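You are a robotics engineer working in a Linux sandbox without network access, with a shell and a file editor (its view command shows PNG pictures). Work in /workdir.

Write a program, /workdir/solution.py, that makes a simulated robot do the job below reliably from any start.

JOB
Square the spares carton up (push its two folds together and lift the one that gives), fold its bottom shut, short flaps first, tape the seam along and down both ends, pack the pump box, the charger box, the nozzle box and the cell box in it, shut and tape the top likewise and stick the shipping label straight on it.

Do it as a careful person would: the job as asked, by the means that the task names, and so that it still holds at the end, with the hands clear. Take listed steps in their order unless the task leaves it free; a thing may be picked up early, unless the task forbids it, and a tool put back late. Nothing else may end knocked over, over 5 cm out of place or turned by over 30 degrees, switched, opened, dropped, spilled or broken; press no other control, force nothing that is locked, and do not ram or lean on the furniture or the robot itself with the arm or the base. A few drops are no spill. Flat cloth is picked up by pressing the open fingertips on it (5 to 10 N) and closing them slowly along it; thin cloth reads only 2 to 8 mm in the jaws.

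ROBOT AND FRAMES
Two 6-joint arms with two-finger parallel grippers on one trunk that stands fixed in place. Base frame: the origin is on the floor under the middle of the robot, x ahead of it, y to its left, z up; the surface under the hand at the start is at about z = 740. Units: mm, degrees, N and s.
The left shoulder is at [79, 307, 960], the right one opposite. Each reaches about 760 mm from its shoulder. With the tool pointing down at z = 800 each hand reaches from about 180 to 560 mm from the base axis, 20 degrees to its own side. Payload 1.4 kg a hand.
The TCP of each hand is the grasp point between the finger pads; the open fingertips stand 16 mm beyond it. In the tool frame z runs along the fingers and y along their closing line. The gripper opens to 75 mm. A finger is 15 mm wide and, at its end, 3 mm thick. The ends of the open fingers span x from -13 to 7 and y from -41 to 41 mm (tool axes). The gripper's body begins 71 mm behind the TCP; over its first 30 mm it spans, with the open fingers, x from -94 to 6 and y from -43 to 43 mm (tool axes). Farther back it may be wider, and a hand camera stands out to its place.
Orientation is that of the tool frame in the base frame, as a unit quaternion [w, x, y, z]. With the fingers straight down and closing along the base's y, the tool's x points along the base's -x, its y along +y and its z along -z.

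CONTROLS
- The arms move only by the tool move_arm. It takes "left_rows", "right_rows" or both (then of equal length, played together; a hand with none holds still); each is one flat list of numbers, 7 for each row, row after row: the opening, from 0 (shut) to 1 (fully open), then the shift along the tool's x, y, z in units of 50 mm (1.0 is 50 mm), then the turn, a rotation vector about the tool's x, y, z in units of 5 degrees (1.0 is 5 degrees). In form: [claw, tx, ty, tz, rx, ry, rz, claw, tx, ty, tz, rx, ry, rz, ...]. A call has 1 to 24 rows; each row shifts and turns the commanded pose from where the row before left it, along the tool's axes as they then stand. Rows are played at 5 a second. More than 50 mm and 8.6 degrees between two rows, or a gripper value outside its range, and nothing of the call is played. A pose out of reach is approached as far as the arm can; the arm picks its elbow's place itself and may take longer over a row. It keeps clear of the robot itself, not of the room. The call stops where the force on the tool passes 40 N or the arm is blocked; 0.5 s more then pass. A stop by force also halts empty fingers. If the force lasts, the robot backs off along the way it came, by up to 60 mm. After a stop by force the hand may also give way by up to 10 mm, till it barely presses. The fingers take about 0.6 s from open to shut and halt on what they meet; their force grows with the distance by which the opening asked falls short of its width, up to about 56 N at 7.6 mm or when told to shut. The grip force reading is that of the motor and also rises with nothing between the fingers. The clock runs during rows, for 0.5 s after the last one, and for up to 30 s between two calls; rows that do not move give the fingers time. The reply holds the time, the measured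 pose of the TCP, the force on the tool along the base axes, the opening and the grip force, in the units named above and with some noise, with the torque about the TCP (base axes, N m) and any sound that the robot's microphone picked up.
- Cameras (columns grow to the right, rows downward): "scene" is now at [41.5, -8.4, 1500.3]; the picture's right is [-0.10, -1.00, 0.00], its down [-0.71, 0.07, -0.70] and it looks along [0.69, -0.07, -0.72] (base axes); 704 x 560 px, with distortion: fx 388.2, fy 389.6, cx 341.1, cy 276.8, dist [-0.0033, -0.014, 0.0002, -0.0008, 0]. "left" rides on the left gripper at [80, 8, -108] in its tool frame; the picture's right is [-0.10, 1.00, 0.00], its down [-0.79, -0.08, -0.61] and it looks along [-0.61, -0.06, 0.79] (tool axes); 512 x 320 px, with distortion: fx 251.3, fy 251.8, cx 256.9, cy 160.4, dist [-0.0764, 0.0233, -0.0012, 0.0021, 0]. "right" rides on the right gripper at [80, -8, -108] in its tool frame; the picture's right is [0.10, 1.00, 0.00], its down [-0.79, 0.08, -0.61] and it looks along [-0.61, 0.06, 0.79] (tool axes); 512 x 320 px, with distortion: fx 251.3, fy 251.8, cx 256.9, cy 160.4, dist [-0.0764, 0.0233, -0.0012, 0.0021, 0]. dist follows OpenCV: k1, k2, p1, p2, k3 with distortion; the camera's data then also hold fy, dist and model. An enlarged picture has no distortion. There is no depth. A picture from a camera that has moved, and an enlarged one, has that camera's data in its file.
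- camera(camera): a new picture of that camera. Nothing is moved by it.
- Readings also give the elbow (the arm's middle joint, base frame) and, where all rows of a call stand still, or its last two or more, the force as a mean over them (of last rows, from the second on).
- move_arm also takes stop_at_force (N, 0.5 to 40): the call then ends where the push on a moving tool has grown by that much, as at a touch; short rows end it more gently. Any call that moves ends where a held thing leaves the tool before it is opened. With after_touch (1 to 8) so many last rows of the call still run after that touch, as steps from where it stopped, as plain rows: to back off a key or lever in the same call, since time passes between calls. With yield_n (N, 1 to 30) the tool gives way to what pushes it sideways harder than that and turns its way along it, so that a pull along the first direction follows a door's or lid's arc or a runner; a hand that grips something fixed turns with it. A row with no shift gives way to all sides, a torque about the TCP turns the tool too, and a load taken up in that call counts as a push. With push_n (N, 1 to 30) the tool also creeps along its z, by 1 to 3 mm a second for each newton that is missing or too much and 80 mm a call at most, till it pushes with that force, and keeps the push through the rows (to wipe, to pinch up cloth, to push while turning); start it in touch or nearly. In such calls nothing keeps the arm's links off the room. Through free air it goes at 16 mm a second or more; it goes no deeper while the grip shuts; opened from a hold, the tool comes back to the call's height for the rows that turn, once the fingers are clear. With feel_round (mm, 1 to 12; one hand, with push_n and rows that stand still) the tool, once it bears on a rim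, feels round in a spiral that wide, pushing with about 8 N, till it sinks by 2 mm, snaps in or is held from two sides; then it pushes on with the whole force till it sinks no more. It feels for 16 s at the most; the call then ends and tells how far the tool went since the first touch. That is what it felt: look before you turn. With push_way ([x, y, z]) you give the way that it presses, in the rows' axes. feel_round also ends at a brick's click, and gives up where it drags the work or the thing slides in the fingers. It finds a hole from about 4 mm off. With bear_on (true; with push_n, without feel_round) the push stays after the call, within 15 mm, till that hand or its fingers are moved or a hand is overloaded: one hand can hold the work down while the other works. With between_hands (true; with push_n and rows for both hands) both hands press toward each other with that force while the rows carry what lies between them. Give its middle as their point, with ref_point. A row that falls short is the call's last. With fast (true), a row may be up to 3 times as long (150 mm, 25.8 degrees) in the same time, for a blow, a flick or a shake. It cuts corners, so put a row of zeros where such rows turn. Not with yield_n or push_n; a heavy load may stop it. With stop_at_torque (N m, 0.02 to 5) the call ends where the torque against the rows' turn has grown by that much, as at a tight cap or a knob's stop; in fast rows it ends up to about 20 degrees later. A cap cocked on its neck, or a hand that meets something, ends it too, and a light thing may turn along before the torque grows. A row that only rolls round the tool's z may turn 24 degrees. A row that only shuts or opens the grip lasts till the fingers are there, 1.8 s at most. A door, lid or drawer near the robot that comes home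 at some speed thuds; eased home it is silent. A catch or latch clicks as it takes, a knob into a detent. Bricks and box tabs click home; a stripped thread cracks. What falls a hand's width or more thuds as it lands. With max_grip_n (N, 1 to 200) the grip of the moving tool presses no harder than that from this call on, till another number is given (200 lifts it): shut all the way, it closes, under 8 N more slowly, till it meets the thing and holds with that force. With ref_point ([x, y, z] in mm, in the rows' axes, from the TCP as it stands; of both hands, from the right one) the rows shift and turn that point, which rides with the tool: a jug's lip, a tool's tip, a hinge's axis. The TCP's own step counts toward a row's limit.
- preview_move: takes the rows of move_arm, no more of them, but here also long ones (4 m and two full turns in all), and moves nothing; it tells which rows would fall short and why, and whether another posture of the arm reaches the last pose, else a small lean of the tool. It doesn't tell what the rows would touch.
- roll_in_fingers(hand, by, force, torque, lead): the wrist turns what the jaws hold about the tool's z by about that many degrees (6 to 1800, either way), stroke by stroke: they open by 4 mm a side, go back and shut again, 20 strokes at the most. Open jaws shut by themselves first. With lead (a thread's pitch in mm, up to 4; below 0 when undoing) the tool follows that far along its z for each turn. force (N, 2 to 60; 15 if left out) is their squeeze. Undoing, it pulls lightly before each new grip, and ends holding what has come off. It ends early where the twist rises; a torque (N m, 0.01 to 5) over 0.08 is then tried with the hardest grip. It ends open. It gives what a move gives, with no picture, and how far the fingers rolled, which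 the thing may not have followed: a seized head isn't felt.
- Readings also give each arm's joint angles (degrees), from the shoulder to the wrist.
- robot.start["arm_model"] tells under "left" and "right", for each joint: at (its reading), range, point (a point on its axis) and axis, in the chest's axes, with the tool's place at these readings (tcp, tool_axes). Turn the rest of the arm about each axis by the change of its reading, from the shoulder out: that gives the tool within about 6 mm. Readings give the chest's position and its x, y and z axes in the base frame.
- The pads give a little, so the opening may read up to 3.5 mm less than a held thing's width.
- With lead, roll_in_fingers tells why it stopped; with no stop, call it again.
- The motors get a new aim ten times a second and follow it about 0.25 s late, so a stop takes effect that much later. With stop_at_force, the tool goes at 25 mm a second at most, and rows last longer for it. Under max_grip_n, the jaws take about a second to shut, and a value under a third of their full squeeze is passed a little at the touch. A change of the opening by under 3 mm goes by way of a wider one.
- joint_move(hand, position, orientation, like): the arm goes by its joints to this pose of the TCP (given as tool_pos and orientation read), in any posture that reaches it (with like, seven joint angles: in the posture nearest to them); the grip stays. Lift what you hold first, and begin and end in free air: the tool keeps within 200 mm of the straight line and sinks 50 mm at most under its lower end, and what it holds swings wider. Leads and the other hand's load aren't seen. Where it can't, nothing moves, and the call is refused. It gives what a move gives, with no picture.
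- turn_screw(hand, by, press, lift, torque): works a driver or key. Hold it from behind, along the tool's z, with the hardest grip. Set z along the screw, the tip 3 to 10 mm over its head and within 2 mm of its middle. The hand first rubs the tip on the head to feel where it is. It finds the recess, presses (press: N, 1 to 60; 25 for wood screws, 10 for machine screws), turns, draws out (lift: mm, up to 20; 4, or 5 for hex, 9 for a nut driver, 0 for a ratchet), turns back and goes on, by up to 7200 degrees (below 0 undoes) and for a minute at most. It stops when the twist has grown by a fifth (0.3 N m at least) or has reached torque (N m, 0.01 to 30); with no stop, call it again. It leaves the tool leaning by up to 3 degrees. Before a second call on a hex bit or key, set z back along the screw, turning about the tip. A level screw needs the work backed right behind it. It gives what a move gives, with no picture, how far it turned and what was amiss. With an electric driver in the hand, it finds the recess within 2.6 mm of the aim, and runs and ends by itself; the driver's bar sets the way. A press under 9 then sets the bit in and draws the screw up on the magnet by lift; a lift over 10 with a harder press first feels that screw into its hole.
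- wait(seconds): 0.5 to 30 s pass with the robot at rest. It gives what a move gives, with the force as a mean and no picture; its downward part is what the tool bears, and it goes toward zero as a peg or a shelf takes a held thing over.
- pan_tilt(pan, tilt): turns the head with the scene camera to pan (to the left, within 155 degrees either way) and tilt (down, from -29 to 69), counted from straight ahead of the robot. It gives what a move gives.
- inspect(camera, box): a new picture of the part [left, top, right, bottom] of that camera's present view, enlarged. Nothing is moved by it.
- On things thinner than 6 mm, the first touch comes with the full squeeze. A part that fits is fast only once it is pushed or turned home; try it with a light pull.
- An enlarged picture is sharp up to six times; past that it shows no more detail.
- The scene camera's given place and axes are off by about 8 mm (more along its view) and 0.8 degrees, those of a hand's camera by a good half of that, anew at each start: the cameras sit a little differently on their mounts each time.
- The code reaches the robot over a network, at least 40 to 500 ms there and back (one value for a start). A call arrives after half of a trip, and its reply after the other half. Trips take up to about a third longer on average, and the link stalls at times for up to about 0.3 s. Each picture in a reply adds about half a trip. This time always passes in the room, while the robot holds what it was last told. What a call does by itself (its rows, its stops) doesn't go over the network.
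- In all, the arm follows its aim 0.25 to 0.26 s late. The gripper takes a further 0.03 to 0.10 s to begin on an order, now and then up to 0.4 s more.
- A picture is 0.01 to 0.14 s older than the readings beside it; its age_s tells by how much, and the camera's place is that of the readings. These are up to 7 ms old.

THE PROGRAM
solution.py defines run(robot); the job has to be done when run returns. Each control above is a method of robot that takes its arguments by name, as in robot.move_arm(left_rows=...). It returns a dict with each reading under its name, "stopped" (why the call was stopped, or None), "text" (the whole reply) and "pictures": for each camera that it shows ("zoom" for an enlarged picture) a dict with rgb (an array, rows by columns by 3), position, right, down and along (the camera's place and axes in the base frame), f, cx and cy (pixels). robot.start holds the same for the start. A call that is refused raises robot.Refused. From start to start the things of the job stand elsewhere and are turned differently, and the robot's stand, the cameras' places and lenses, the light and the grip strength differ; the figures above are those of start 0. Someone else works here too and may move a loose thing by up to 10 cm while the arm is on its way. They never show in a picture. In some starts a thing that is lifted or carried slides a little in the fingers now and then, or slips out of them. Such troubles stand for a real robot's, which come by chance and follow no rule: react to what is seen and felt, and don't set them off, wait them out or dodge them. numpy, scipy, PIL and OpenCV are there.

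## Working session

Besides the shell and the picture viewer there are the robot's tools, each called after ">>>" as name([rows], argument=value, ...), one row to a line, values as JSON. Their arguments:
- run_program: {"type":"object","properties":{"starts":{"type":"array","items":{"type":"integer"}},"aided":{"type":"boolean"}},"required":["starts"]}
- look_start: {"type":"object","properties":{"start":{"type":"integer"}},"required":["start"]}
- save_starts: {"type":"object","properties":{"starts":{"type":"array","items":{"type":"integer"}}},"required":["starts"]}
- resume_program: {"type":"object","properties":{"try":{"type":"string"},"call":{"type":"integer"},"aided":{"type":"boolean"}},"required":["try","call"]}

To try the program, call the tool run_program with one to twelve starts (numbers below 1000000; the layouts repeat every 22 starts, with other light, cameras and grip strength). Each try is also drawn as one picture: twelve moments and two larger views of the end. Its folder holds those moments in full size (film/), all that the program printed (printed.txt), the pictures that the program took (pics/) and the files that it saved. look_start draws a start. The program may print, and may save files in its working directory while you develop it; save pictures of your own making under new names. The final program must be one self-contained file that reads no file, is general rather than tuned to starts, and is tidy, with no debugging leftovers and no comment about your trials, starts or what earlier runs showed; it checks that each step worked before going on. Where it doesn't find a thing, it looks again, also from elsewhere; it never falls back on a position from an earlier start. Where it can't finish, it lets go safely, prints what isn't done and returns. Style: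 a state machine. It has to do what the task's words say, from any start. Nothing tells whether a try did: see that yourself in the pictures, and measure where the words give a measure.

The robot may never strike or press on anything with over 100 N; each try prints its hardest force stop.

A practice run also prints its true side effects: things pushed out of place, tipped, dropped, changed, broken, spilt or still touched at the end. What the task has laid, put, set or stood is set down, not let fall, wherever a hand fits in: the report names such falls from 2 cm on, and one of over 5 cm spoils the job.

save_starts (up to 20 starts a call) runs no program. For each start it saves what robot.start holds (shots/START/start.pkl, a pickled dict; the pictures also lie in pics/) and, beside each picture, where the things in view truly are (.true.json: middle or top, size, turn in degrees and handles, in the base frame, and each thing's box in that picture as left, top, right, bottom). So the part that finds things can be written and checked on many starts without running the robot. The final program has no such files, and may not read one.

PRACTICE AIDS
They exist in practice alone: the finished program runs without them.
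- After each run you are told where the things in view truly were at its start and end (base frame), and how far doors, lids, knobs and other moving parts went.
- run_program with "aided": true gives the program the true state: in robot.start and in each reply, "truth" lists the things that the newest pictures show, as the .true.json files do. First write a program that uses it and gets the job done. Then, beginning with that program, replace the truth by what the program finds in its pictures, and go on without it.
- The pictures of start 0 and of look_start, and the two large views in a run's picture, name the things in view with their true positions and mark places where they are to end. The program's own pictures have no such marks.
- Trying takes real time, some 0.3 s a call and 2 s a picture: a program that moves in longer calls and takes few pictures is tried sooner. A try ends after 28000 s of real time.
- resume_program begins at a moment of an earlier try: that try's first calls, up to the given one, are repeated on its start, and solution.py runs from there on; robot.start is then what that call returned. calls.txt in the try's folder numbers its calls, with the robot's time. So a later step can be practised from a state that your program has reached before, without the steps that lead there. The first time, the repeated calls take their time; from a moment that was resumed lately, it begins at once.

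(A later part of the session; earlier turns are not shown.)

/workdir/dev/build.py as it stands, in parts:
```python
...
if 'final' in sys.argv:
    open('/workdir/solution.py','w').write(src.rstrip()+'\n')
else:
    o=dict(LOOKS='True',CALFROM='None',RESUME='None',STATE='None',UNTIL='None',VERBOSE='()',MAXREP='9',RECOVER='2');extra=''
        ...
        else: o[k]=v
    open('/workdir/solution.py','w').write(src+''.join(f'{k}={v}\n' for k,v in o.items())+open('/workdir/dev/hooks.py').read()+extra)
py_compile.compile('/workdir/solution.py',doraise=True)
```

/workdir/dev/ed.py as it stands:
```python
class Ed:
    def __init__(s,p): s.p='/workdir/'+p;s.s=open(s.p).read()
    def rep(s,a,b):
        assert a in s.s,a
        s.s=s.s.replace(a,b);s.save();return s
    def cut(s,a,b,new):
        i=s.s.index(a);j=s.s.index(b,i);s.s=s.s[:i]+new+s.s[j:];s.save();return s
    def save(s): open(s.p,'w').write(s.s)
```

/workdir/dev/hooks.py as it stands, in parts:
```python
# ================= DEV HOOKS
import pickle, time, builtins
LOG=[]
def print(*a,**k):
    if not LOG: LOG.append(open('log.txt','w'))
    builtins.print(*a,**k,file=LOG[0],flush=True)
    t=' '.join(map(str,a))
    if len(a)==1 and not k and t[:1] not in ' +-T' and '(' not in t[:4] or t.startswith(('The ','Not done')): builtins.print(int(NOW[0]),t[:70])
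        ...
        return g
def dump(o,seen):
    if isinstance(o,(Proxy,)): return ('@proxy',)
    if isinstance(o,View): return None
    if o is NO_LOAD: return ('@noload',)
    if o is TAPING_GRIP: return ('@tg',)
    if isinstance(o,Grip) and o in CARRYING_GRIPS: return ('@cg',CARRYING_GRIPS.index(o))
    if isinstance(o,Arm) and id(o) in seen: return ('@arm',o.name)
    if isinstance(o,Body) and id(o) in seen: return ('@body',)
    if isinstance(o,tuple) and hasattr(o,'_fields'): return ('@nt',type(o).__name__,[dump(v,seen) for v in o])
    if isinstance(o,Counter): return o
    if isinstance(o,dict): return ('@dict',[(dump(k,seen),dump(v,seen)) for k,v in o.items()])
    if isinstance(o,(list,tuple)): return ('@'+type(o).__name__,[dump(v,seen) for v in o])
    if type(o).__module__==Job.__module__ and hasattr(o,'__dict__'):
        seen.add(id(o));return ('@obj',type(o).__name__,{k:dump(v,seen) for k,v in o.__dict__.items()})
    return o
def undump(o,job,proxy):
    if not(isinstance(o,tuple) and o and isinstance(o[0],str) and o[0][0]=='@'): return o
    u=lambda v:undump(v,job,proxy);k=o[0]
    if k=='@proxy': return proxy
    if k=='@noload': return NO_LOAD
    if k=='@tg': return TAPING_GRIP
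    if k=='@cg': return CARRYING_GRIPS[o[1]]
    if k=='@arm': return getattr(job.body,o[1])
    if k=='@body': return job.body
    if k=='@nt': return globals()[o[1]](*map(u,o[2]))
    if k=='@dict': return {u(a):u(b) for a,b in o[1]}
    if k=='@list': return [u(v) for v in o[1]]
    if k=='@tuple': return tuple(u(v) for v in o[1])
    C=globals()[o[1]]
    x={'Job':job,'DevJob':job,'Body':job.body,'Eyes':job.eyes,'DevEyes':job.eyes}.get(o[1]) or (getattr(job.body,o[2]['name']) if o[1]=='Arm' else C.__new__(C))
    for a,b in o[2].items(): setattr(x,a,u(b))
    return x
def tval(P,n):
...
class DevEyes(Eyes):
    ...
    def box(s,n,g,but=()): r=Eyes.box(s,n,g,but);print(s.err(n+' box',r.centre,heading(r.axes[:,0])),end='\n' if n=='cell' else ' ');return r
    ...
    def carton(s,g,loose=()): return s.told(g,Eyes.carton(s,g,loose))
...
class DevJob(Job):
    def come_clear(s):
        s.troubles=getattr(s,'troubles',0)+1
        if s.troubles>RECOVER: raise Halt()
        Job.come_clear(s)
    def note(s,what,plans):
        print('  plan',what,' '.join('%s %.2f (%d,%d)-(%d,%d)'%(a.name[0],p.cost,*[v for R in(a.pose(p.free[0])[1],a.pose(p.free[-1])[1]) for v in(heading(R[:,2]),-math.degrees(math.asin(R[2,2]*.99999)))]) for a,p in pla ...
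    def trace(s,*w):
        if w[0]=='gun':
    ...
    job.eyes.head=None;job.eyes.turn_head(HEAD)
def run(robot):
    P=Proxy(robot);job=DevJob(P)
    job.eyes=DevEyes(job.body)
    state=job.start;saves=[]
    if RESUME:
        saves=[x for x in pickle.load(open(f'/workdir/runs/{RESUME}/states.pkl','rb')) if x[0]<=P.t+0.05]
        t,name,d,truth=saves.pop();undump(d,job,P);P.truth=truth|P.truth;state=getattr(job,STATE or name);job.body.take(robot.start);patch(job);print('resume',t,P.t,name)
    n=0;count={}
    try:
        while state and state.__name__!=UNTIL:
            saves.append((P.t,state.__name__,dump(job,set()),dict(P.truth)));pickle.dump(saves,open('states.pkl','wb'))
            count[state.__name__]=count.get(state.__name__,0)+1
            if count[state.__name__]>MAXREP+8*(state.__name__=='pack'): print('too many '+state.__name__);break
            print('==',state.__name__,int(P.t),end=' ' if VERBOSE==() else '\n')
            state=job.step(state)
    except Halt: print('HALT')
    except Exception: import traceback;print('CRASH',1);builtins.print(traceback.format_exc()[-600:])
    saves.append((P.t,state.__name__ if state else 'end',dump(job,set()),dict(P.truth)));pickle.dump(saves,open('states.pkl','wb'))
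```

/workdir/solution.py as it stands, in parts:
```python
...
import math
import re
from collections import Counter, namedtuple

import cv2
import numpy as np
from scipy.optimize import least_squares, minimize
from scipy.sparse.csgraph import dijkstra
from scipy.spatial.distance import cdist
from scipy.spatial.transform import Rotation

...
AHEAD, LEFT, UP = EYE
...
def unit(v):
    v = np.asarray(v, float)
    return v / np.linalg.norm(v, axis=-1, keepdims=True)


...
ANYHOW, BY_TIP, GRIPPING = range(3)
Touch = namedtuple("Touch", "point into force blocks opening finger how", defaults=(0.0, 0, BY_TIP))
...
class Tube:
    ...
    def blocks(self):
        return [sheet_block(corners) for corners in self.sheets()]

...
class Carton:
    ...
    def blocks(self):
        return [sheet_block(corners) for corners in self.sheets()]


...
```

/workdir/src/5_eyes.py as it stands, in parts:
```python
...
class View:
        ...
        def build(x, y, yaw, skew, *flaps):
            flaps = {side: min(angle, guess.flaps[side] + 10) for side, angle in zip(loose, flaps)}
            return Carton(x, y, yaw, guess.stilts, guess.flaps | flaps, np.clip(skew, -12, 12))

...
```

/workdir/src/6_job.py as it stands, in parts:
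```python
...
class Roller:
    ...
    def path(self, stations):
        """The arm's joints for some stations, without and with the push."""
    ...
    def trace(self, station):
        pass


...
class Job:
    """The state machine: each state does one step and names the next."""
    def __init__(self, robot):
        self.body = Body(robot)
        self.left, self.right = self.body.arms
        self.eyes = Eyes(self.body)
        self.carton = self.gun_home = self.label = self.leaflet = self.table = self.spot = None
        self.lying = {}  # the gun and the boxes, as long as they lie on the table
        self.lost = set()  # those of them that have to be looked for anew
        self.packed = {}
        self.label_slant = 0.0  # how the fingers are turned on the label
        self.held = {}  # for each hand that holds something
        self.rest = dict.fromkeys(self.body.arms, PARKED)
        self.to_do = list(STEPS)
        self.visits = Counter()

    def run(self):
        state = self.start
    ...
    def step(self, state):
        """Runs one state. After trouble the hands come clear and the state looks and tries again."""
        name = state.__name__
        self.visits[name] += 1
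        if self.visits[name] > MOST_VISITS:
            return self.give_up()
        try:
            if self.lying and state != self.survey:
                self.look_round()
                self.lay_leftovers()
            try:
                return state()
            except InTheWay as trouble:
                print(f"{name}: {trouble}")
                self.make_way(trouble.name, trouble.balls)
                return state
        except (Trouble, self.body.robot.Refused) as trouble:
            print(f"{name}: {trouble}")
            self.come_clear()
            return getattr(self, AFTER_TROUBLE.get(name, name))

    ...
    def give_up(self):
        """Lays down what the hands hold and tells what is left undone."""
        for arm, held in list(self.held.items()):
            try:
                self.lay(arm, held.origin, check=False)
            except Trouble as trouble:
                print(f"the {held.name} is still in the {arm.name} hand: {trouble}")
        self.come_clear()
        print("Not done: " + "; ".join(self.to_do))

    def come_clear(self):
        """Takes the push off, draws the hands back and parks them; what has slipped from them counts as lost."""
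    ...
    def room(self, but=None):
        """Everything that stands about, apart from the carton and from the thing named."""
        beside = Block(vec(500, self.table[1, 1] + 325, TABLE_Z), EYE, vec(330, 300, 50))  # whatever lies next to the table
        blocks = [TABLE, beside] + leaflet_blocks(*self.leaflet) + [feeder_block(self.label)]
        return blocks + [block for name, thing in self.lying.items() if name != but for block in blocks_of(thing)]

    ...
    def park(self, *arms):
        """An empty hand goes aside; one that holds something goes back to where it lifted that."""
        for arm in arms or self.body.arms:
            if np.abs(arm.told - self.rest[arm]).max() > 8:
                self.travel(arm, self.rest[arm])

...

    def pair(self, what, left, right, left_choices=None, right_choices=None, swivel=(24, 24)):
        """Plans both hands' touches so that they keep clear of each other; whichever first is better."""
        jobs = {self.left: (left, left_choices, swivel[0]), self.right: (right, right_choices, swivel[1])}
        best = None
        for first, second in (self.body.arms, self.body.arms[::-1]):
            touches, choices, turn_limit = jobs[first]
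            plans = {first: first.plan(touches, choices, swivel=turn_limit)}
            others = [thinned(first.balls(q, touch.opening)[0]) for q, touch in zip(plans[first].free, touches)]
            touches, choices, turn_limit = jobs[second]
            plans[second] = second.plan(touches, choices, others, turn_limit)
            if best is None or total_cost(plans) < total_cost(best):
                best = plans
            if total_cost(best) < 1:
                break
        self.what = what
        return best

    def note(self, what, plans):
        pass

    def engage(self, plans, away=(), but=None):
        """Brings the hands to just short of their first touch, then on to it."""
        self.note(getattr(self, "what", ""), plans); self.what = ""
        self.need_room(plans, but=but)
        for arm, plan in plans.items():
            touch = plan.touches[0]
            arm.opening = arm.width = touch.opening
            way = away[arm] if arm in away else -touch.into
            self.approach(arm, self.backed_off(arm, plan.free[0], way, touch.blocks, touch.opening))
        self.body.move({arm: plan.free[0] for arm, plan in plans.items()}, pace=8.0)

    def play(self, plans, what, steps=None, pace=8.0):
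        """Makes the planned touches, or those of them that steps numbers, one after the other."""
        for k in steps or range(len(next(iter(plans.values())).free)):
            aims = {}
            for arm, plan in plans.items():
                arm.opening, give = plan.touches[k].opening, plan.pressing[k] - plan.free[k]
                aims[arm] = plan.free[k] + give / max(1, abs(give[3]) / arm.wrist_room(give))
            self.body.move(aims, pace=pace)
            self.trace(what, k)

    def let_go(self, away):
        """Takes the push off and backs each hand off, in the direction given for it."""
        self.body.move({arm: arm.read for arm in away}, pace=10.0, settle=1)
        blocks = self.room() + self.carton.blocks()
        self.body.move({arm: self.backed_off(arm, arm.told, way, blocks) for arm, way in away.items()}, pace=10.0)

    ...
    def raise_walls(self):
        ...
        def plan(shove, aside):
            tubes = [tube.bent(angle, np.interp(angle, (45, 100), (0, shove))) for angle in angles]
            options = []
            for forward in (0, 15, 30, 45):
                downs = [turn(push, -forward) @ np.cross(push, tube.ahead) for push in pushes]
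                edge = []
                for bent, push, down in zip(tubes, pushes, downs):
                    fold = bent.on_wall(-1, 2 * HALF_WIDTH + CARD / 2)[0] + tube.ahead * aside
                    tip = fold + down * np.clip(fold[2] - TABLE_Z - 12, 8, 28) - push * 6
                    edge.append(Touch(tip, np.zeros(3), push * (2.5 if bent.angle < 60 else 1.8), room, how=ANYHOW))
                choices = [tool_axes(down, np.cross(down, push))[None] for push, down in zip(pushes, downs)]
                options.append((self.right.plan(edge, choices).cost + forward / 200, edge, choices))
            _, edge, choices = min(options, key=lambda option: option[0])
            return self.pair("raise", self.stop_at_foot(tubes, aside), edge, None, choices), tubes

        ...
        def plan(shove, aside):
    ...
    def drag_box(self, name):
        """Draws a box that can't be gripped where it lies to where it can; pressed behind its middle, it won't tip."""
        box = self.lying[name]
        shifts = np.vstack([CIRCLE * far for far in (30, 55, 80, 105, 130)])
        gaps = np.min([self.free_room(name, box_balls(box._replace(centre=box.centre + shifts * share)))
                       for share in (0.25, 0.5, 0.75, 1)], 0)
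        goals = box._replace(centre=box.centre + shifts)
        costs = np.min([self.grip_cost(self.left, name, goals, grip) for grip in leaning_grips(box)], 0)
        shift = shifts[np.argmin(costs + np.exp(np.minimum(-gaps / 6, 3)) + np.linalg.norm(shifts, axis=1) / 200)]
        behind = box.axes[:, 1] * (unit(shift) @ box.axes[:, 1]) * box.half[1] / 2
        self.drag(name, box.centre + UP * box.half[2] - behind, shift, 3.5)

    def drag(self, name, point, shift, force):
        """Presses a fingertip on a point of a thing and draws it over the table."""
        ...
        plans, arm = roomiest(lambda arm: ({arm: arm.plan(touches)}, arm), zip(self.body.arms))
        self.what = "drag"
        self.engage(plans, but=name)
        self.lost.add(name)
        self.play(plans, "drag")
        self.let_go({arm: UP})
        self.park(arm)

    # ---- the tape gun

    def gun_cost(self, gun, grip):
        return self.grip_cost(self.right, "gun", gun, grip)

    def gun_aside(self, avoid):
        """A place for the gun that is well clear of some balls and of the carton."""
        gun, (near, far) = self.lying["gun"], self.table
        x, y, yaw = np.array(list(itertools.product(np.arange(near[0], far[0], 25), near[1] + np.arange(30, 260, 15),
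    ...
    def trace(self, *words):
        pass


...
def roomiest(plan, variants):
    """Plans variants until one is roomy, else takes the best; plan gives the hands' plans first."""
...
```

```bash
cd /workdir; cat src/5_eyes.py
```

```text
# ---------------------------------------------------------------------------------------------- seeing

HEAD = (-12.0, 50.0)  # pan and tilt
HEADS = [HEAD, (13.0, 58.0), (-37.0, 58.0)]  # for looking again from elsewhere
CAMERA_DOUBT = vec(5, 5, 8, 0.6, 0.6, 0.6)  # how far its place and its axes may be off
WOOD = vec(0.15, -0.32)  # colours are the logarithms of red and of blue over green
COLOURS = {"pump": (-0.5, 0.47), "charger": (0.4, -1.15), "nozzle": (-0.7, -0.5), "cell": (0.25, 0.65),
           "gun": (0.95, -0.2), "tape": (0.42, -0.95)}
CIRCLE = yawed(np.arange(0, 360, 15)) @ AHEAD
WHOLE_TABLE, IN_FRONT = over_table((170, 900), (-800, 400), 80), over_table((350, 530), (-500, 150), 0)
# Where the head is turned and what is enlarged, in the search for a thing.
SEARCH = [(HEAD, WHOLE_TABLE)] + [(HEAD, over_table((170, 750), (y, y + 480), 80)) for y in (-80, -440, -800)] \
    + [(head, WHOLE_TABLE) for head in HEADS[1:]]
FINGER_CONE = np.array([(x, side * y, z) for z, y, xs in ((12.2, 2.8, (-5.7, 5)), (-18, 7.7, (-34, 5.5)))
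                        for x in xs for side in (1, -1)])


class Unseen(Trouble):
    """A thing was looked for and not found."""


def soft(value, middle, width):
    """From -1 well under middle to 1 well over it."""
    return np.clip((value - middle) / width, -1, 1)


def mounted(camera, mount):
    """A camera's place and axes, shifted and turned in its own frame."""
    return camera[0] + camera[1] @ mount[:3], camera[1] @ rotation_of(mount[3:])


def climb(score, start, steps, rounds=2):
    """The numbers near start that score best, and their score."""
    best, steps = np.array(start, float), np.array(steps, float)
    for _ in range(rounds):
        simplex = np.vstack([0 * steps, np.eye(len(steps))]) - 1 / (len(steps) + 1)
        found = minimize(lambda x: -score(*(best + x * steps)), simplex[0], method="Nelder-Mead",
                         options={"initial_simplex": simplex, "xatol": 0.03, "fatol": np.inf, "maxfev": 300})
        best, steps = best + found.x * steps, -steps / 2
    return best, -found.fun


def best_of(score, starts, steps, keep=3):
    """Climbs from the few most promising of many starts."""
    starts = sorted(starts, key=lambda start: -score(*start))[:keep]
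    return max((climb(score, start, steps) for start in starts), key=lambda found: found[1])


class View:
    """An enlarged picture of the head camera, as maps that are 1 for a kind of surface and -1 for others."""

    def __init__(self, picture, mount, tone):
        self.given = np.array(picture["position"]), np.array([picture[way] for way in ("right", "down", "along")]).T
        self.place, self.axes = mounted(self.given, mount)
        self.focal, self.centre = picture["f"], vec(picture["cx"], picture["cy"])
        red, green, blue = np.log(cv2.GaussianBlur(picture["rgb"].astype(np.float32), (0, 0), 1.2) + 2).transpose(2, 0, 1)
        self.clear = np.ones(green.shape, np.float32)  # 0 where an arm may be in the way
        self.tone = tone or self.table_tone(red - green, blue - green, green)
        self.red, self.blue, self.light = red - green - self.tone[0], blue - green - self.tone[1], green - self.tone[2]
        self.warmth = self.red + 0.45 * self.blue  # card is warmer than the table, in light and in shade

    def table_tone(self, red, blue, light):
        """The picture's cast and brightness, from the table, which is the cooler of the two browns in front."""
        front = (self.outline([IN_FRONT]) > 0) & (red - blue > 0.25)
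        brown = np.hypot(red - np.median(red[front]), blue - np.median(blue[front])) < 0.11
        brown &= self.outline([WHOLE_TABLE]) > 0
        warmth = (red + 0.45 * blue)[brown]
        wood = np.abs(warmth - np.percentile(warmth, 35)) < 0.025
        red, blue, light = (float(np.median(part[brown][wood])) for part in (red, blue, light))
        return red - float(WOOD[0]), blue - float(WOOD[1]), light

    def pixels(self, points, mount=None):
        place, axes = (self.place, self.axes) if mount is None else mounted(self.given, mount)
        local = (points - place) @ axes
        return local[..., :2] / local[..., 2:] * self.focal + self.centre

    def on_plane(self, pixels, height):
        rays = np.insert((pixels - self.centre) / self.focal, 2, 1, -1) @ self.axes.T
        return self.place + rays * (height - self.place[2]) / rays[..., 2:]

    def scale(self, points):
        """Pixels to the mm."""
        return self.focal / ((points - self.place) @ self.axes[:, 2])

    def hide(self, balls):
        balls = balls[self.scale(balls[:, :3]) > 0]
        for pixel, radius in zip(self.pixels(balls[:, :3]), self.scale(balls[:, :3]) * (balls[:, 3] * 1.2 + 14)):
            cv2.circle(self.clear, np.clip(pixel, -9999, 9999).astype(int).tolist(), int(min(radius, 2000)), 0, -1)

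    def coloured(self, name):
        colour = vec(*COLOURS[name])
        x, y = (colour / (colour @ colour)).tolist()
        share = self.red * x + self.blue * y
        return np.minimum(soft(share, 0.62, 0.12), soft(0.33 * share, np.abs(self.red * y - self.blue * x), 0.08))

    def brown(self):
        return np.minimum(soft(-self.blue, 0.18, 0.05), soft(self.red, 0.04, 0.05))

    def grey(self):
        return soft(0.2, np.hypot(self.red, self.blue), 0.07)

    def white(self):
        return np.minimum(self.grey(), soft(self.light, -0.25, 0.2))

    def dark(self):
        return np.minimum(soft(0.25, np.hypot(self.red, self.blue), 0.07), soft(-self.light, 0.3, 0.2))

    def card(self):
        """Card or tape; the gun's roll, the boxes and black shade count neither way."""
        card = np.minimum(self.brown(), soft(self.warmth, 0.035, 0.02))
        return card * (np.hypot(self.red, self.blue) < 0.6) * (self.light > -2.2)

    def filled(self, weights):
        """A map with the gaps that print leaves in it filled in."""
        size = int(6 * self.scale(self.on_plane(vec(*self.light.shape[::-1]) / 2, TABLE_Z))) | 1
        return cv2.morphologyEx(weights, cv2.MORPH_CLOSE, np.ones((size, size)))

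    def bare(self):
        return np.minimum(np.minimum(self.brown(), soft(0.035, self.warmth, 0.02)), soft(self.blue, -0.5, 0.05))

    def outline(self, solids):
        """The pixels that some convex solids, each given by its corners, cover."""
        mask = np.zeros(self.clear.shape, np.uint8)
        for corners in solids:
            hull = cv2.convexHull((self.pixels(corners).clip(-9999, 9999) * 16).astype(np.int32))
            cv2.fillConvexPoly(mask, hull, 1, shift=4)
        return mask

    def cover(self, weights, solids):
        mask = self.outline(solids)
        return cv2.mean(weights, mask)[0] * cv2.countNonZero(mask)

    def share(self, weights, solids):
        """The mean of a map over what is seen of some solids."""
        return self.cover(weights * self.clear, solids) / max(self.cover(self.clear, solids), 30)

    def blobs(self, weights, height, count=4):
        """Where the largest patches of a map lie, if they are at that height over the table's room."""
        mask = cv2.morphologyEx((weights > 0).astype(np.uint8), cv2.MORPH_OPEN, np.ones((3, 3)))
        _, _, stats, middles = cv2.connectedComponentsWithStats(mask)
        places = self.on_plane(middles[1 + np.argsort(-stats[1:, 4])], height)[:, :2]
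        return places[((places > WHOLE_TABLE[0, :2]) & (places < WHOLE_TABLE[-1, :2])).all(1)][:count]

    def edge_score(self, blur):
        """A function that tells how well the visible edges of some sheets lie on edges of the picture.

        An edge is a step in warmth or light, or the line of fluting where card is cut.
        """
        fluting = np.abs(self.light - cv2.GaussianBlur(self.light, (0, 0), 3)) * (self.light > -1.8)
        maps = np.dstack([np.clip(self.warmth, -0.02, 0.09) / 0.04, self.light / 0.2, self.clear, fluting / 0.04])
        maps = cv2.GaussianBlur(maps, (0, 0), blur)
        along = np.linspace(0.06, 0.94, 12)[:, None]

        def score(sheets):
            sheets = np.array(sheets)
            points = (sheets[:, :, None] * (1 - along) + np.roll(sheets, -1, 1)[:, :, None] * along).reshape(-1, 12, 3)
            first, second = sheets[:, 1] - sheets[:, 0], sheets[:, 3] - sheets[:, 0]
            normals = np.cross(first, second)
            into_sheet = np.linalg.inv(np.stack([first, second, normals], -1))
            start = np.einsum("sij,snj->sni", into_sheet, points.reshape(1, -1, 3) - sheets[:, :1])
            ray = np.einsum("sij,nj->sni", into_sheet, unit(self.place - points.reshape(-1, 3)))
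            far = -start[..., 2:] / ray[..., 2:]
            inside = np.abs(start[..., :2] + ray[..., :2] * far - 0.5).max(-1) < 0.495
            seen = ~(inside & (far[..., 0] > 5)).any(0).reshape(-1, 12)
            pixels = self.pixels(points)
            run = pixels[:, -1] - pixels[:, 0]
            aside = (unit(run + 1e-6)[:, ::-1] * (1, -1) * blur * 1.5)[:, None]
            one, on, other = (cv2.remap(maps, (pixels + way * aside).astype(np.float32), None, cv2.INTER_LINEAR)
                              for way in (1, 0, -1))
            step = np.sqrt(((one - other)[..., :2] ** 2).sum(-1) + on[..., 3] ** 2)
            worth = (step / (step + 1) - 0.3) * seen * (on[..., 2] > 0.98)
            facing = np.abs((unit(normals) * unit(self.place - sheets.mean(1))).sum(1))
            return worth.mean(1) @ (np.linalg.norm(run, axis=1) * np.repeat(np.minimum(1, facing / 0.15), 4))
        return score

    # ---- finding things; each gives what it found and how sure it is, from -1 to 1

    def find_fingertip(self, place, axes):
        """The pixel of the shut fingers' tip."""
        tip, size = place + axes @ FINGERTIP, int(20 * self.scale(place))
        u, v = self.pixels(tip).astype(int)
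        cone = self.outline([place + FINGER_CONE @ axes.T])[v - size:v + size + 1, u - size:u + size + 1]
        disc = cv2.circle(np.zeros(cone.shape, np.float32), (size, size), size, 1, -1)
        pattern = np.where(cone, disc / (disc * cone).sum(), -disc / (disc * (1 - cone)).sum()) / 2
        finger = np.minimum(self.grey(), soft(-self.light, 0.2, 0.15))
        _, sure, _, corner = cv2.minMaxLoc(cv2.matchTemplate(finger, pattern, cv2.TM_CCORR))
        return self.pixels(tip) + corner - vec(u, v) + size, sure

    def find_box(self, name, floor=TABLE_Z):
        """A box is its own colour and whatever else near that is not brown: its white stripe and its print."""
        colour = (self.coloured(name) * self.clear > 0).astype(np.uint8)
        others = np.max([self.coloured(other) for other in COLOURS if other not in (name, "tape")], 0)
        weights = np.minimum(soft(np.hypot(self.red - 0.19, 0.8 * (self.blue + 0.35)), 0.17, 0.05), -others)
        weights = (np.minimum(self.filled(weights), 0.7) + np.float32(0.3) * colour) * self.clear

        def score(x, y, yaw):
            return self.cover(weights, [box_corners(box_block(name, x, y, yaw, floor))])

        starts = [(*(place + yawed(yaw)[:2, 1] * aside), yaw) for place in self.blobs(colour, floor + 25)
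                  for yaw in range(0, 180, 20) for aside in (-10, 0, 10)]
        if not starts:
            return None, -1
        box = box_block(name, *best_of(score, starts, (8, 8, 12))[0], floor)
        return box, min(self.share(weights, [box_corners(box)]), 3 * self.share(colour, [box_corners(box)]))

    def find_gun(self):
        red = self.coloured("gun") * self.clear

        def score(*pose):
            gun = Gun(*pose)
            return self.cover(red, gun_red_parts(gun.centre, gun.axes))

        starts = [(*(place - yawed(yaw)[:2] @ ROLL), yaw) for place in self.blobs(red, TABLE_Z + 58)
                  for yaw in range(0, 360, 8)]
        if not starts:
            return None, -1
        gun = Gun(*best_of(score, starts, (8, 8, 5))[0])
        return gun, self.share(red, gun_red_parts(gun.centre, gun.axes))

    def find_held_gun(self, centre, axes):
        """The pose of the gun in the hand, which may be shifted and turned about the grip from the one given."""
        red, black = self.coloured("gun") * self.clear, self.dark() * self.clear
        tape = self.filled(soft(self.red, 0.28, 0.04)) * self.clear
        pivot, area = centre + axes @ TAPING_GRIP.place, self.scale(centre) ** 2

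        def pose(*numbers):
            turned = rotation_of(vec(*numbers[3:]))
            return pivot + numbers[:3] + turned @ (centre - pivot), turned @ axes

        def score(*numbers):
            *orange, end = gun_tape_parts(*pose(*numbers))
            fit = self.cover(tape, orange) + self.cover(black - tape, [end]) + self.cover(red, gun_red_parts(*pose(*numbers))[:1])
            return fit / area - np.square(numbers) @ vec(2, 2, 2, 3, 3, 3)

        starts = [(0, 0, 0, *(axes @ (0, y, z))) for y in range(-15, 16, 5) for z in range(-15, 16, 5)]
        found = pose(*best_of(score, starts, (4, 4, 4, 3, 3, 3), 2)[0])
        return found, self.share(tape, gun_tape_parts(*found)[1:3])

    def find_label(self):
        """The label as it lies on its dark feeder."""
        paper, dark = self.filled(self.white()) * self.clear, self.dark() * self.clear
        on_label = paper - dark

        def score(*pose):
            label = label_block(*pose)
            return self.cover(on_label, [box_corners(label)]) + self.cover(dark, [box_corners(feeder_block(label))]) / 2

        starts = [(x + ahead, y + aside, yaw) for x, y in self.blobs(dark, LABEL_Z - 20, 6)
                  for ahead in (-45, -15) for aside in (-20, 0, 20) for yaw in range(-40, 41, 20)]
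        if not starts:
            return None, -1
        label = label_block(*best_of(score, starts, (10, 10, 10))[0])
        on_feeder = self.share(np.maximum(dark, self.outline([box_corners(label)])), [box_corners(feeder_block(label))])
        return label, min(self.share(paper, [box_corners(label)]), on_feeder + 0.1)

    def find_leaflet(self):
        """The middle of the leaflet's foot, where white paper meets the table, and its yaw."""
        paper, brown = self.filled(self.white()) * self.clear, self.brown() * self.clear

        def strip(x, y, yaw, reach):
            foot, half = vec(x, y, TABLE_Z), yawed(yaw) @ LEFT * 210
            return [sheet(foot - half, foot + half, yawed(yaw) @ reach)]

        def score(*pose):
            return self.cover(paper, strip(*pose, vec(14, 0, 38))) + self.cover(brown, strip(*pose, -AHEAD * 45))

        pose, _ = best_of(score, itertools.product(range(450, 850, 15), range(-450, 0, 50), (0,)), (10, 25, 3))
        return tuple(pose), self.share(paper, strip(*pose, vec(14, 0, 38)))

    def find_table(self, x, y):
        """The corners of the part of the table that lies short of a point on it: how far brown reaches from there."""
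        xs, ys = np.arange(x, x - 450, -2), y + np.arange(-600, 601, 2)
        grid = np.stack(np.broadcast_arrays(xs[:, None], ys, TABLE_Z), -1)
        brown = cv2.remap(self.brown(), self.pixels(grid).astype(np.float32), None, cv2.INTER_LINEAR, borderValue=-1)
        near = np.cumsum(np.percentile(brown[:, 120:-120], 65, axis=1)).argmax()
        columns = np.percentile(brown[:near + 1], 75, axis=0)
        right, left = (300 + way * np.cumsum(columns[300::way]).argmax() for way in (-1, 1))
        return np.array([(xs[near], ys[right]), (x, ys[left])])

    def find_sheets(self, build, starts, steps, scans=()):
        """Fits a thing of card, which build makes from some numbers, first by its outline and then by its edges.

        scans lists (index, values): those numbers are tried through their whole range as well.
        """
        card = self.card() * self.clear
        scale = self.scale(build(*starts[0]).sheets()[0][0])
        coarse, fine = self.edge_score(3.5 * scale), self.edge_score(1.6 * scale)

        def score(edges, *numbers):
            sheets = build(*numbers).sheets()
            return self.cover(card, sheets) / (scale * 14) + (edges(sheets) if edges else 0)

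        def scanned(edges, numbers):
            for index, values in scans:
                tries = [np.concatenate([numbers[:index], [value], numbers[index + 1:]]) for value in values]
                numbers = max(tries, key=lambda numbers: score(edges, *numbers))
            return numbers

        rest = starts[0][3:]
        pose = best_of(lambda *pose: score(None, *pose, *rest), [start[:3] for start in starts], (15, 15, 6), 1)[0]
        numbers = scanned(coarse, np.concatenate([pose, rest]))
        numbers = climb(lambda *numbers: score(coarse, *numbers), numbers, steps, 1)[0]
        numbers = climb(lambda *numbers: score(fine, *numbers), scanned(fine, numbers), np.array(steps) / 2)[0]
        thing = build(*numbers)
        return thing, self.share(card, thing.sheets()) / max(0.7, self.share(np.abs(card), thing.sheets()))

    def find_tube(self, guess, wide):
        guess = guess or Tube(*WHOLE_TABLE.mean(0)[:2], 0, 0)
        return self.find_sheets(lambda x, y, yaw, angle: Tube(x, y, yaw, max(angle, 0), guess.shut),
                                [(*pose, guess.angle) for pose in poses_near(*guess.foot[:2], guess.yaw, wide)],
                                (6, 6, 2, 5), [(3, range(0, 130, 4))])

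    def find_carton(self, guess, wide, loose):
        """The flaps named in loose are measured, from any angle once folded; the others are taken as guessed."""
        def build(x, y, yaw, skew, *flaps):
            flaps = {side: min(angle, guess.flaps[side] + 10) for side, angle in zip(loose, flaps)}
            return Carton(x, y, yaw, guess.stilts, guess.flaps | flaps, np.clip(skew, -12, 12))

        packed = (np.max([self.coloured(name) for name in BOX_SIZES] + [self.white()], 0) > 0).astype(np.uint8)
        packed *= self.outline([guess.top + CIRCLE * 70 * (1, 1, 0)])
        self.clear *= 1 - cv2.dilate(cv2.erode(packed, np.ones((3, 3))), np.ones((21, 21)))
        rest = guess.skew, *(guess.flaps[side] for side in loose)
        return self.find_sheets(build, [(*pose, *rest) for pose in poses_near(*guess.centre[:2], guess.yaw, wide)],
                                (5, 5, 2, 2) + (6,) * len(loose),
                                [(k, range(-9, 100, 3)) for k, side in enumerate(loose, 4) if guess.flaps[side] > 25])

    def find_stuck_label(self, carton):
        paper = self.filled(self.white()) * self.clear * self.outline([carton.top + CIRCLE * 160])
        paper = np.where(self.outline(carton.sheets()), paper, np.minimum(paper, 0))

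        def score(*pose):
            return self.cover(paper, [box_corners(label_block(*pose, carton.top[2]))])

        starts = [(*place, carton.yaw + yaw) for place in self.blobs(paper, carton.top[2]) for yaw in range(0, 180, 15)]
        if not starts:
            return None, -1
        label = label_block(*best_of(score, starts, (8, 8, 6))[0], carton.top[2])
        return label, self.share(paper, [box_corners(label)])


def poses_near(x, y, yaw, wide):
    steps = range(-240, 241, 60) if wide else (-40, 0, 40)
    return [(x + dx, y + dy, yaw + turned) for dx in steps for dy in steps for turned in (-20, 0, 20)]


def solids_of(thing):
    return [box_corners(block) for block in blocks_of(thing)]


class Eyes:
    """The head camera: aims enlarged pictures, finds things in them, and calibrates itself and the arms."""

    def __init__(self, body):
        self.body = body
        self.mount = np.zeros(6)  # how far the camera is shifted and turned from where it is said to be
        self.tone = self.head = self.wide = self.table_top = None
        self.sightings = []

    def turn_head(self, head):
        if head != self.head:
            self.head = head
            self.body.take(self.body.robot.pan_tilt(pan=head[0], tilt=head[1]))
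            self.body.wait(0.5)
            self.wide = View(self.body.robot.camera(camera="scene")["pictures"]["scene"], self.mount, (0, 0, 0))

    def view(self, points, margin=50.0, head=HEAD, hide_loads=True):
        """A new picture that shows some points with a margin round them."""
        self.turn_head(head)
        pixels, whole = self.wide.pixels(points, self.mount), vec(*self.wide.light.shape[::-1])
        size = np.ptp(pixels, axis=0) + 2 * margin * self.wide.scale(points).max()
        size = whole * np.clip((size / whole).max(), 1 / 6, 1)
        corner = np.clip((pixels.min(0) + pixels.max(0) - size) / 2, 0, whole - size)
        reply = self.body.robot.inspect(camera="scene", box=np.append(corner, corner + size).astype(int).tolist())
        view = View(reply["pictures"]["zoom"], self.mount, self.tone)
        self.tone = view.tone
        for arm in self.body.arms:
            view.hide(arm.balls(loaded=hide_loads)[0])
        return view

    def find(self, what, guess, finder, least):
        """Looks closely where a thing should be; failing that all over the table, also with the head turned.

        finder takes a view, a guess and whether to search widely; least is how sure it has to be.
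        """
        for head, region in ([(HEAD, None)] if guess else []) + SEARCH:
            thing = guess if region is None else finder(self.view(region, 0, head), guess, True)[0]
            for _ in range(2):
                if thing is None:
                    break
                points = np.vstack(solids_of(thing))
                view = self.view(points, head=head)
                thing, sure = finder(view, thing, False)
                if sure > least and np.linalg.norm(np.vstack(solids_of(thing)).mean(0) - points.mean(0)) < 40:
                    return thing
        raise Unseen(f"the {what} is not to be seen")

    def missing(self, things):
        """The names of those things in whose place bare table has come to light."""
        shapes = {name: gun_red_parts(thing.centre, thing.axes) if isinstance(thing, Gun) else
                  thing.sheets()[4:] if isinstance(thing, Carton) else solids_of(thing) for name, thing in things.items()}
        view = self.view(np.vstack(sum(shapes.values(), [])), 20)
        bare = cv2.erode((view.bare() > 0.3) * view.clear, np.ones((5, 5)))
        return [name for name, solids in shapes.items()
                if view.cover(bare, solids) > min(0.2 * view.outline(solids).sum(), 2500 * view.scale(solids[0][0]) ** 2)]

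    def taped(self, carton):
        """Tape is much less blue than the bare card on both sides of it."""
        view = self.view(np.vstack(carton.sheets()))
        return all(view.share(view.blue, [patch - carton.across * 52, patch + carton.across * 52])
                   - view.share(view.blue, [patch]) > 0.15 for patch in carton.seam_patches())

    def still_there(self, label):
        view = self.view(box_corners(label))
        return view.share(view.filled(view.white()), [box_corners(label)]) > 0.5

    def tube(self, guess):
        return self.find("carton", guess, View.find_tube, 0.72)

    def carton(self, guess, loose=()):
        return self.find("carton", guess, lambda view, near, wide: view.find_carton(near, wide, loose), 0.7)

    def on_table(self, what, guess, finder, least, but=(), beyond=130):
        """Finds a small thing on the table, at most beyond past the leaflet; but lists things that it is not."""
        def find_there(view, *_):
            view.clear *= 1 - view.outline([solid for thing in but for solid in solids_of(thing)])
            view.clear *= view.outline([over_table(*(self.table_top + ((-40, -20), (beyond, 20))).T, 80)])
            return finder(view)

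        return self.find(what, guess, find_there, least)

    def gun(self, guess):
        return self.on_table("tape gun", guess, View.find_gun, 0.6)

    def grip_on_gun(self, arm):
        """How the gun really sits in the hand."""
        self.body.wait(0.5)
        guess = TAPING_GRIP.thing_pose(*arm.pose())
        found, sure = self.view(np.vstack(gun_tape_parts(*guess)), 45, hide_loads=False).find_held_gun(*guess)
        if sure < 0.5 or np.linalg.norm(found[0] - guess[0] + (found[1] - guess[1]) @ ROLLER) > 40:
            raise Trouble("the gun has slid in the hand")
        return TAPING_GRIP.as_found(arm.pose(), found)

    def label(self, guess):
        return self.on_table("label", guess, View.find_label, 0.8, beyond=240)

    def stuck_label(self, carton):
        return self.find("label", carton, lambda view, *_: view.find_stuck_label(carton), 0.7)

    def box(self, name, guess, but=()):
        return self.on_table(f"{name} box", guess, lambda view: view.find_box(name), 0.5, but)

    def packed_box(self, name, guess, carton):
        """A box in the open carton, as far as the near side lets it be seen; None if there is none."""
        view = self.view(box_corners(guess), 70)
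        near = [carton.flap_sheet("near"), carton.wall_sheet("near")]
        view.clear *= view.outline([np.vstack(carton.sheets())]) * (1 - cv2.dilate(view.outline(near), np.ones((15, 15))))
        box, sure = view.find_box(name, guess.centre[2] - guess.half[2])
        return box if sure > 0.4 else None

    def table(self):
        """The leaflet's foot, and the corners of the part of the table that is in view."""
        for head in HEADS:
            self.tone = None
            view = self.view(WHOLE_TABLE, 0, head)
            leaflet, sure = view.find_leaflet()
            if sure > 0.35:
                self.table_top = view.find_table(*leaflet[:2])
                return leaflet, self.table_top
        raise Unseen("the leaflet is not to be seen")

    def sight(self, arm, on_table=False):
        """Notes where the camera sees an arm's shut fingertips."""
        self.body.wait(0.5)
        view = self.view(arm.tip()[None], 60)
        pixel, sure = view.find_fingertip(*arm.pose())
        if sure > 0.8:
            self.sightings.append((arm, arm.read, view.given, (pixel - view.centre) / view.focal, on_table))
        return sure > 0.8

    def calibrate(self):
        """Fits the camera's mount, the arms' bases and their joints' zeros to the sightings; tells how many agree."""
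        spread = np.concatenate([CAMERA_DOUBT, ARM_DOUBT, ARM_DOUBT])

        def adopt(numbers):
            self.mount = numbers[:6]
            for arm, errors in zip(self.body.arms, numbers[6:].reshape(2, -1)):
                arm.correct(errors)

        def misfit(shares):
            adopt(shares * spread)
            misses = []
            for arm, q, given, ray, on_table in self.sightings:
                place, axes = arm.pose(q)
                tip, (camera, camera_axes) = place + axes @ FINGERTIP, mounted(given, self.mount)
                local = (tip - camera) @ camera_axes
                misses += [*(local[:2] - ray * local[2]), on_table * (tip[2] - np.abs(axes[2]) @ TIP_HALF - TABLE_Z)]
            return np.concatenate([misses, 1.3 * shares])

        while True:
            fit = least_squares(misfit, np.zeros(len(spread)), loss="soft_l1", f_scale=2.0)
            misses = np.linalg.norm(misfit(fit.x)[:-len(spread)].reshape(-1, 3), axis=1)
            if misses.max() < 5:
                return len(misses)
            del self.sightings[misses.argmax()]
```

```bash
cd /workdir; export OMP_NUM_THREADS=1 OPENBLAS_NUM_THREADS=1
python - <<'E'
import sys,re;sys.path.insert(0,'dev')
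from ed import Ed
e=Ed('src/6_job.py')
s=e.s
s=s.replace('def pair(self, what, left,','def pair(self, left,').replace('        self.what = what\n','')
s=re.sub(r'self\.pair\("\w+", ','self.pair(',s)
s=re.sub(r' +self\.what = "\w+"\n','',s)
s=s.replace('self.note(getattr(self, "what", ""), plans); self.what = ""','self.note("", plans)')
s=s.replace('def play(self, plans, what, steps=None','def play(self, plans, steps=None').replace('self.trace(what, k)','self.trace("play", k)')
s=re.sub(r'(self\.play\((?:plans|\{[^}]*\})), "\w+"',r'\1',s)
e.s=s;e.save()
e.cut('''        self.drag(name, box.centre''','''    # ---- the tape gun''','''        point, blocks = box.centre + UP * box.half[2] - behind, self.room(name) + self.carton.blocks()
        touches = [Touch(point + shift * share, -UP, (unit(shift) * 0.55 * (share > 0) - UP) * 3.5, blocks, how=GRIPPING)
                   for share in np.linspace(0, 1, 4)]
        plans, arm = roomiest(lambda arm: ({arm: arm.plan(touches)}, arm), zip(self.body.arms))
        self.visits["dragging the " + name] += 1
        self.engage(plans, but=name)
        self.lost.add(name)
        self.play(plans)
        self.let_go({arm: UP})
        self.park(arm)

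''')
e.rep('''        self.visits = Counter()
''','''        self.visits = Counter()
        self.mishaps = (Trouble, robot.Refused, ValueError, IndexError)  # the last two: a search has come up empty
''')
e.rep('except (Trouble, self.body.robot.Refused) as trouble:','except self.mishaps as trouble:')
e.rep('''            except Trouble as trouble:
                print(f"the {held''','''            except self.mishaps as trouble:
                print(f"the {held''')
e.rep('''            except Trouble as trouble:
                print(f"the {arm''','''            except self.mishaps as trouble:
                print(f"the {arm''')
e.s+='''

def run(robot):
    Job(robot).run()
''';e.save()
e=Ed('src/5_eyes.py')
e.rep('"gun": (0.95, -0.2), "tape": (0.42, -0.95)}','"gun": (0.95, -0.2)}')
e.rep('if other not in (name, "tape")]','if other != name]')
e=Ed('dev/hooks.py')
e.rep("def dump(o,seen):\n","def dump(o,seen):\n    if isinstance(o,tuple) and o and isinstance(o[0],type): return '@skip'\n")
e.rep("for a,b in o[2].items(): setattr(x,a,u(b))","for a,b in o[2].items():\n        if not(isinstance(b,str) and b=='@skip'): setattr(x,a,u(b))")
e.rep("    def note(s,what,plans):\n","    def note(s,what,plans):\n        what=what or sys._getframe(2).f_code.co_name\n")
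e.rep("import pickle, time, builtins","import pickle, time, builtins, sys, traceback")
e.rep("    def come_clear(s):\n","    def come_clear(s):\n        if isinstance(sys.exc_info()[1],(ValueError,IndexError)): print('  EXC',traceback.format_exc()[-900:])\n")
e.rep("except Exception: import traceback;print","except Exception: print")
e=Ed('dev/build.py')
e.rep("    open('/workdir/solution.py','w').write(src.rstrip()+'\\n')","""    import re
    src=re.sub(r'\\n    def (trace|note)\\(self.*\\n        pass\\n','',src)
    src=re.sub(r'(?m)^ +self\\.(trace|note)\\(.*\\n','',src)
    open('/workdir/solution.py','w').write(src.rstrip()+'\\n')""")
E
grep -n "self.play(\|self.pair(" src/6_job.py | cut -c1-150; python dev/build.py final; grep -n "trace\|note" solution.py; python -m pyflakes solution.py 2>&1 | head; python dev/build.py RECOVER=6 LOOKS=False; timeout 200 python dev/mock.py 8 1 | cut -c1-300
```

```text
509:            return self.pair(self.stop_at_foot(tubes, aside), edge, None, choices), tubes
513:        self.play(plans)
553:            return self.pair(stop, fork, None, choices, (24, 11)), tubes
558:        self.play(plans, range(6))
563:        self.play(plans, range(6, 10))
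565:        self.play(plans, range(10, 13))
598:        return self.pair(touches[self.left], touches[self.right], choices, swivel=(8, 24))
603:            self.play(plans, [k], pace=10.0)
637:        self.play(plans)
686:            return self.pair(touches[self.left], touches[self.right]), aside
764:        self.play({arm: plan}, pace=6.0)
813:        plans = self.pair(touches[self.left], touches[self.right])
815:        self.play(plans)
1089:        self.play(plans)
1158:        self.play({left: steps["hold"]})
1171:        self.play({left: steps["anchor"]})
1283:        self.play(plans)
python3.13: No module named pyflakes
8 [ 420. -270.] 1720s 626calls 47cpu pop 34:0.3/2.1 :0.1/1.9 <The job is done.>
1 [ 387. -150.] 1670s 619calls 76cpu :1.6/0.2 <The job is done.>
```

```bash
cd /workdir; python dev/build.py RECOVER=6 LOOKS=False MAXREP=12
```

```text
(no output)
```

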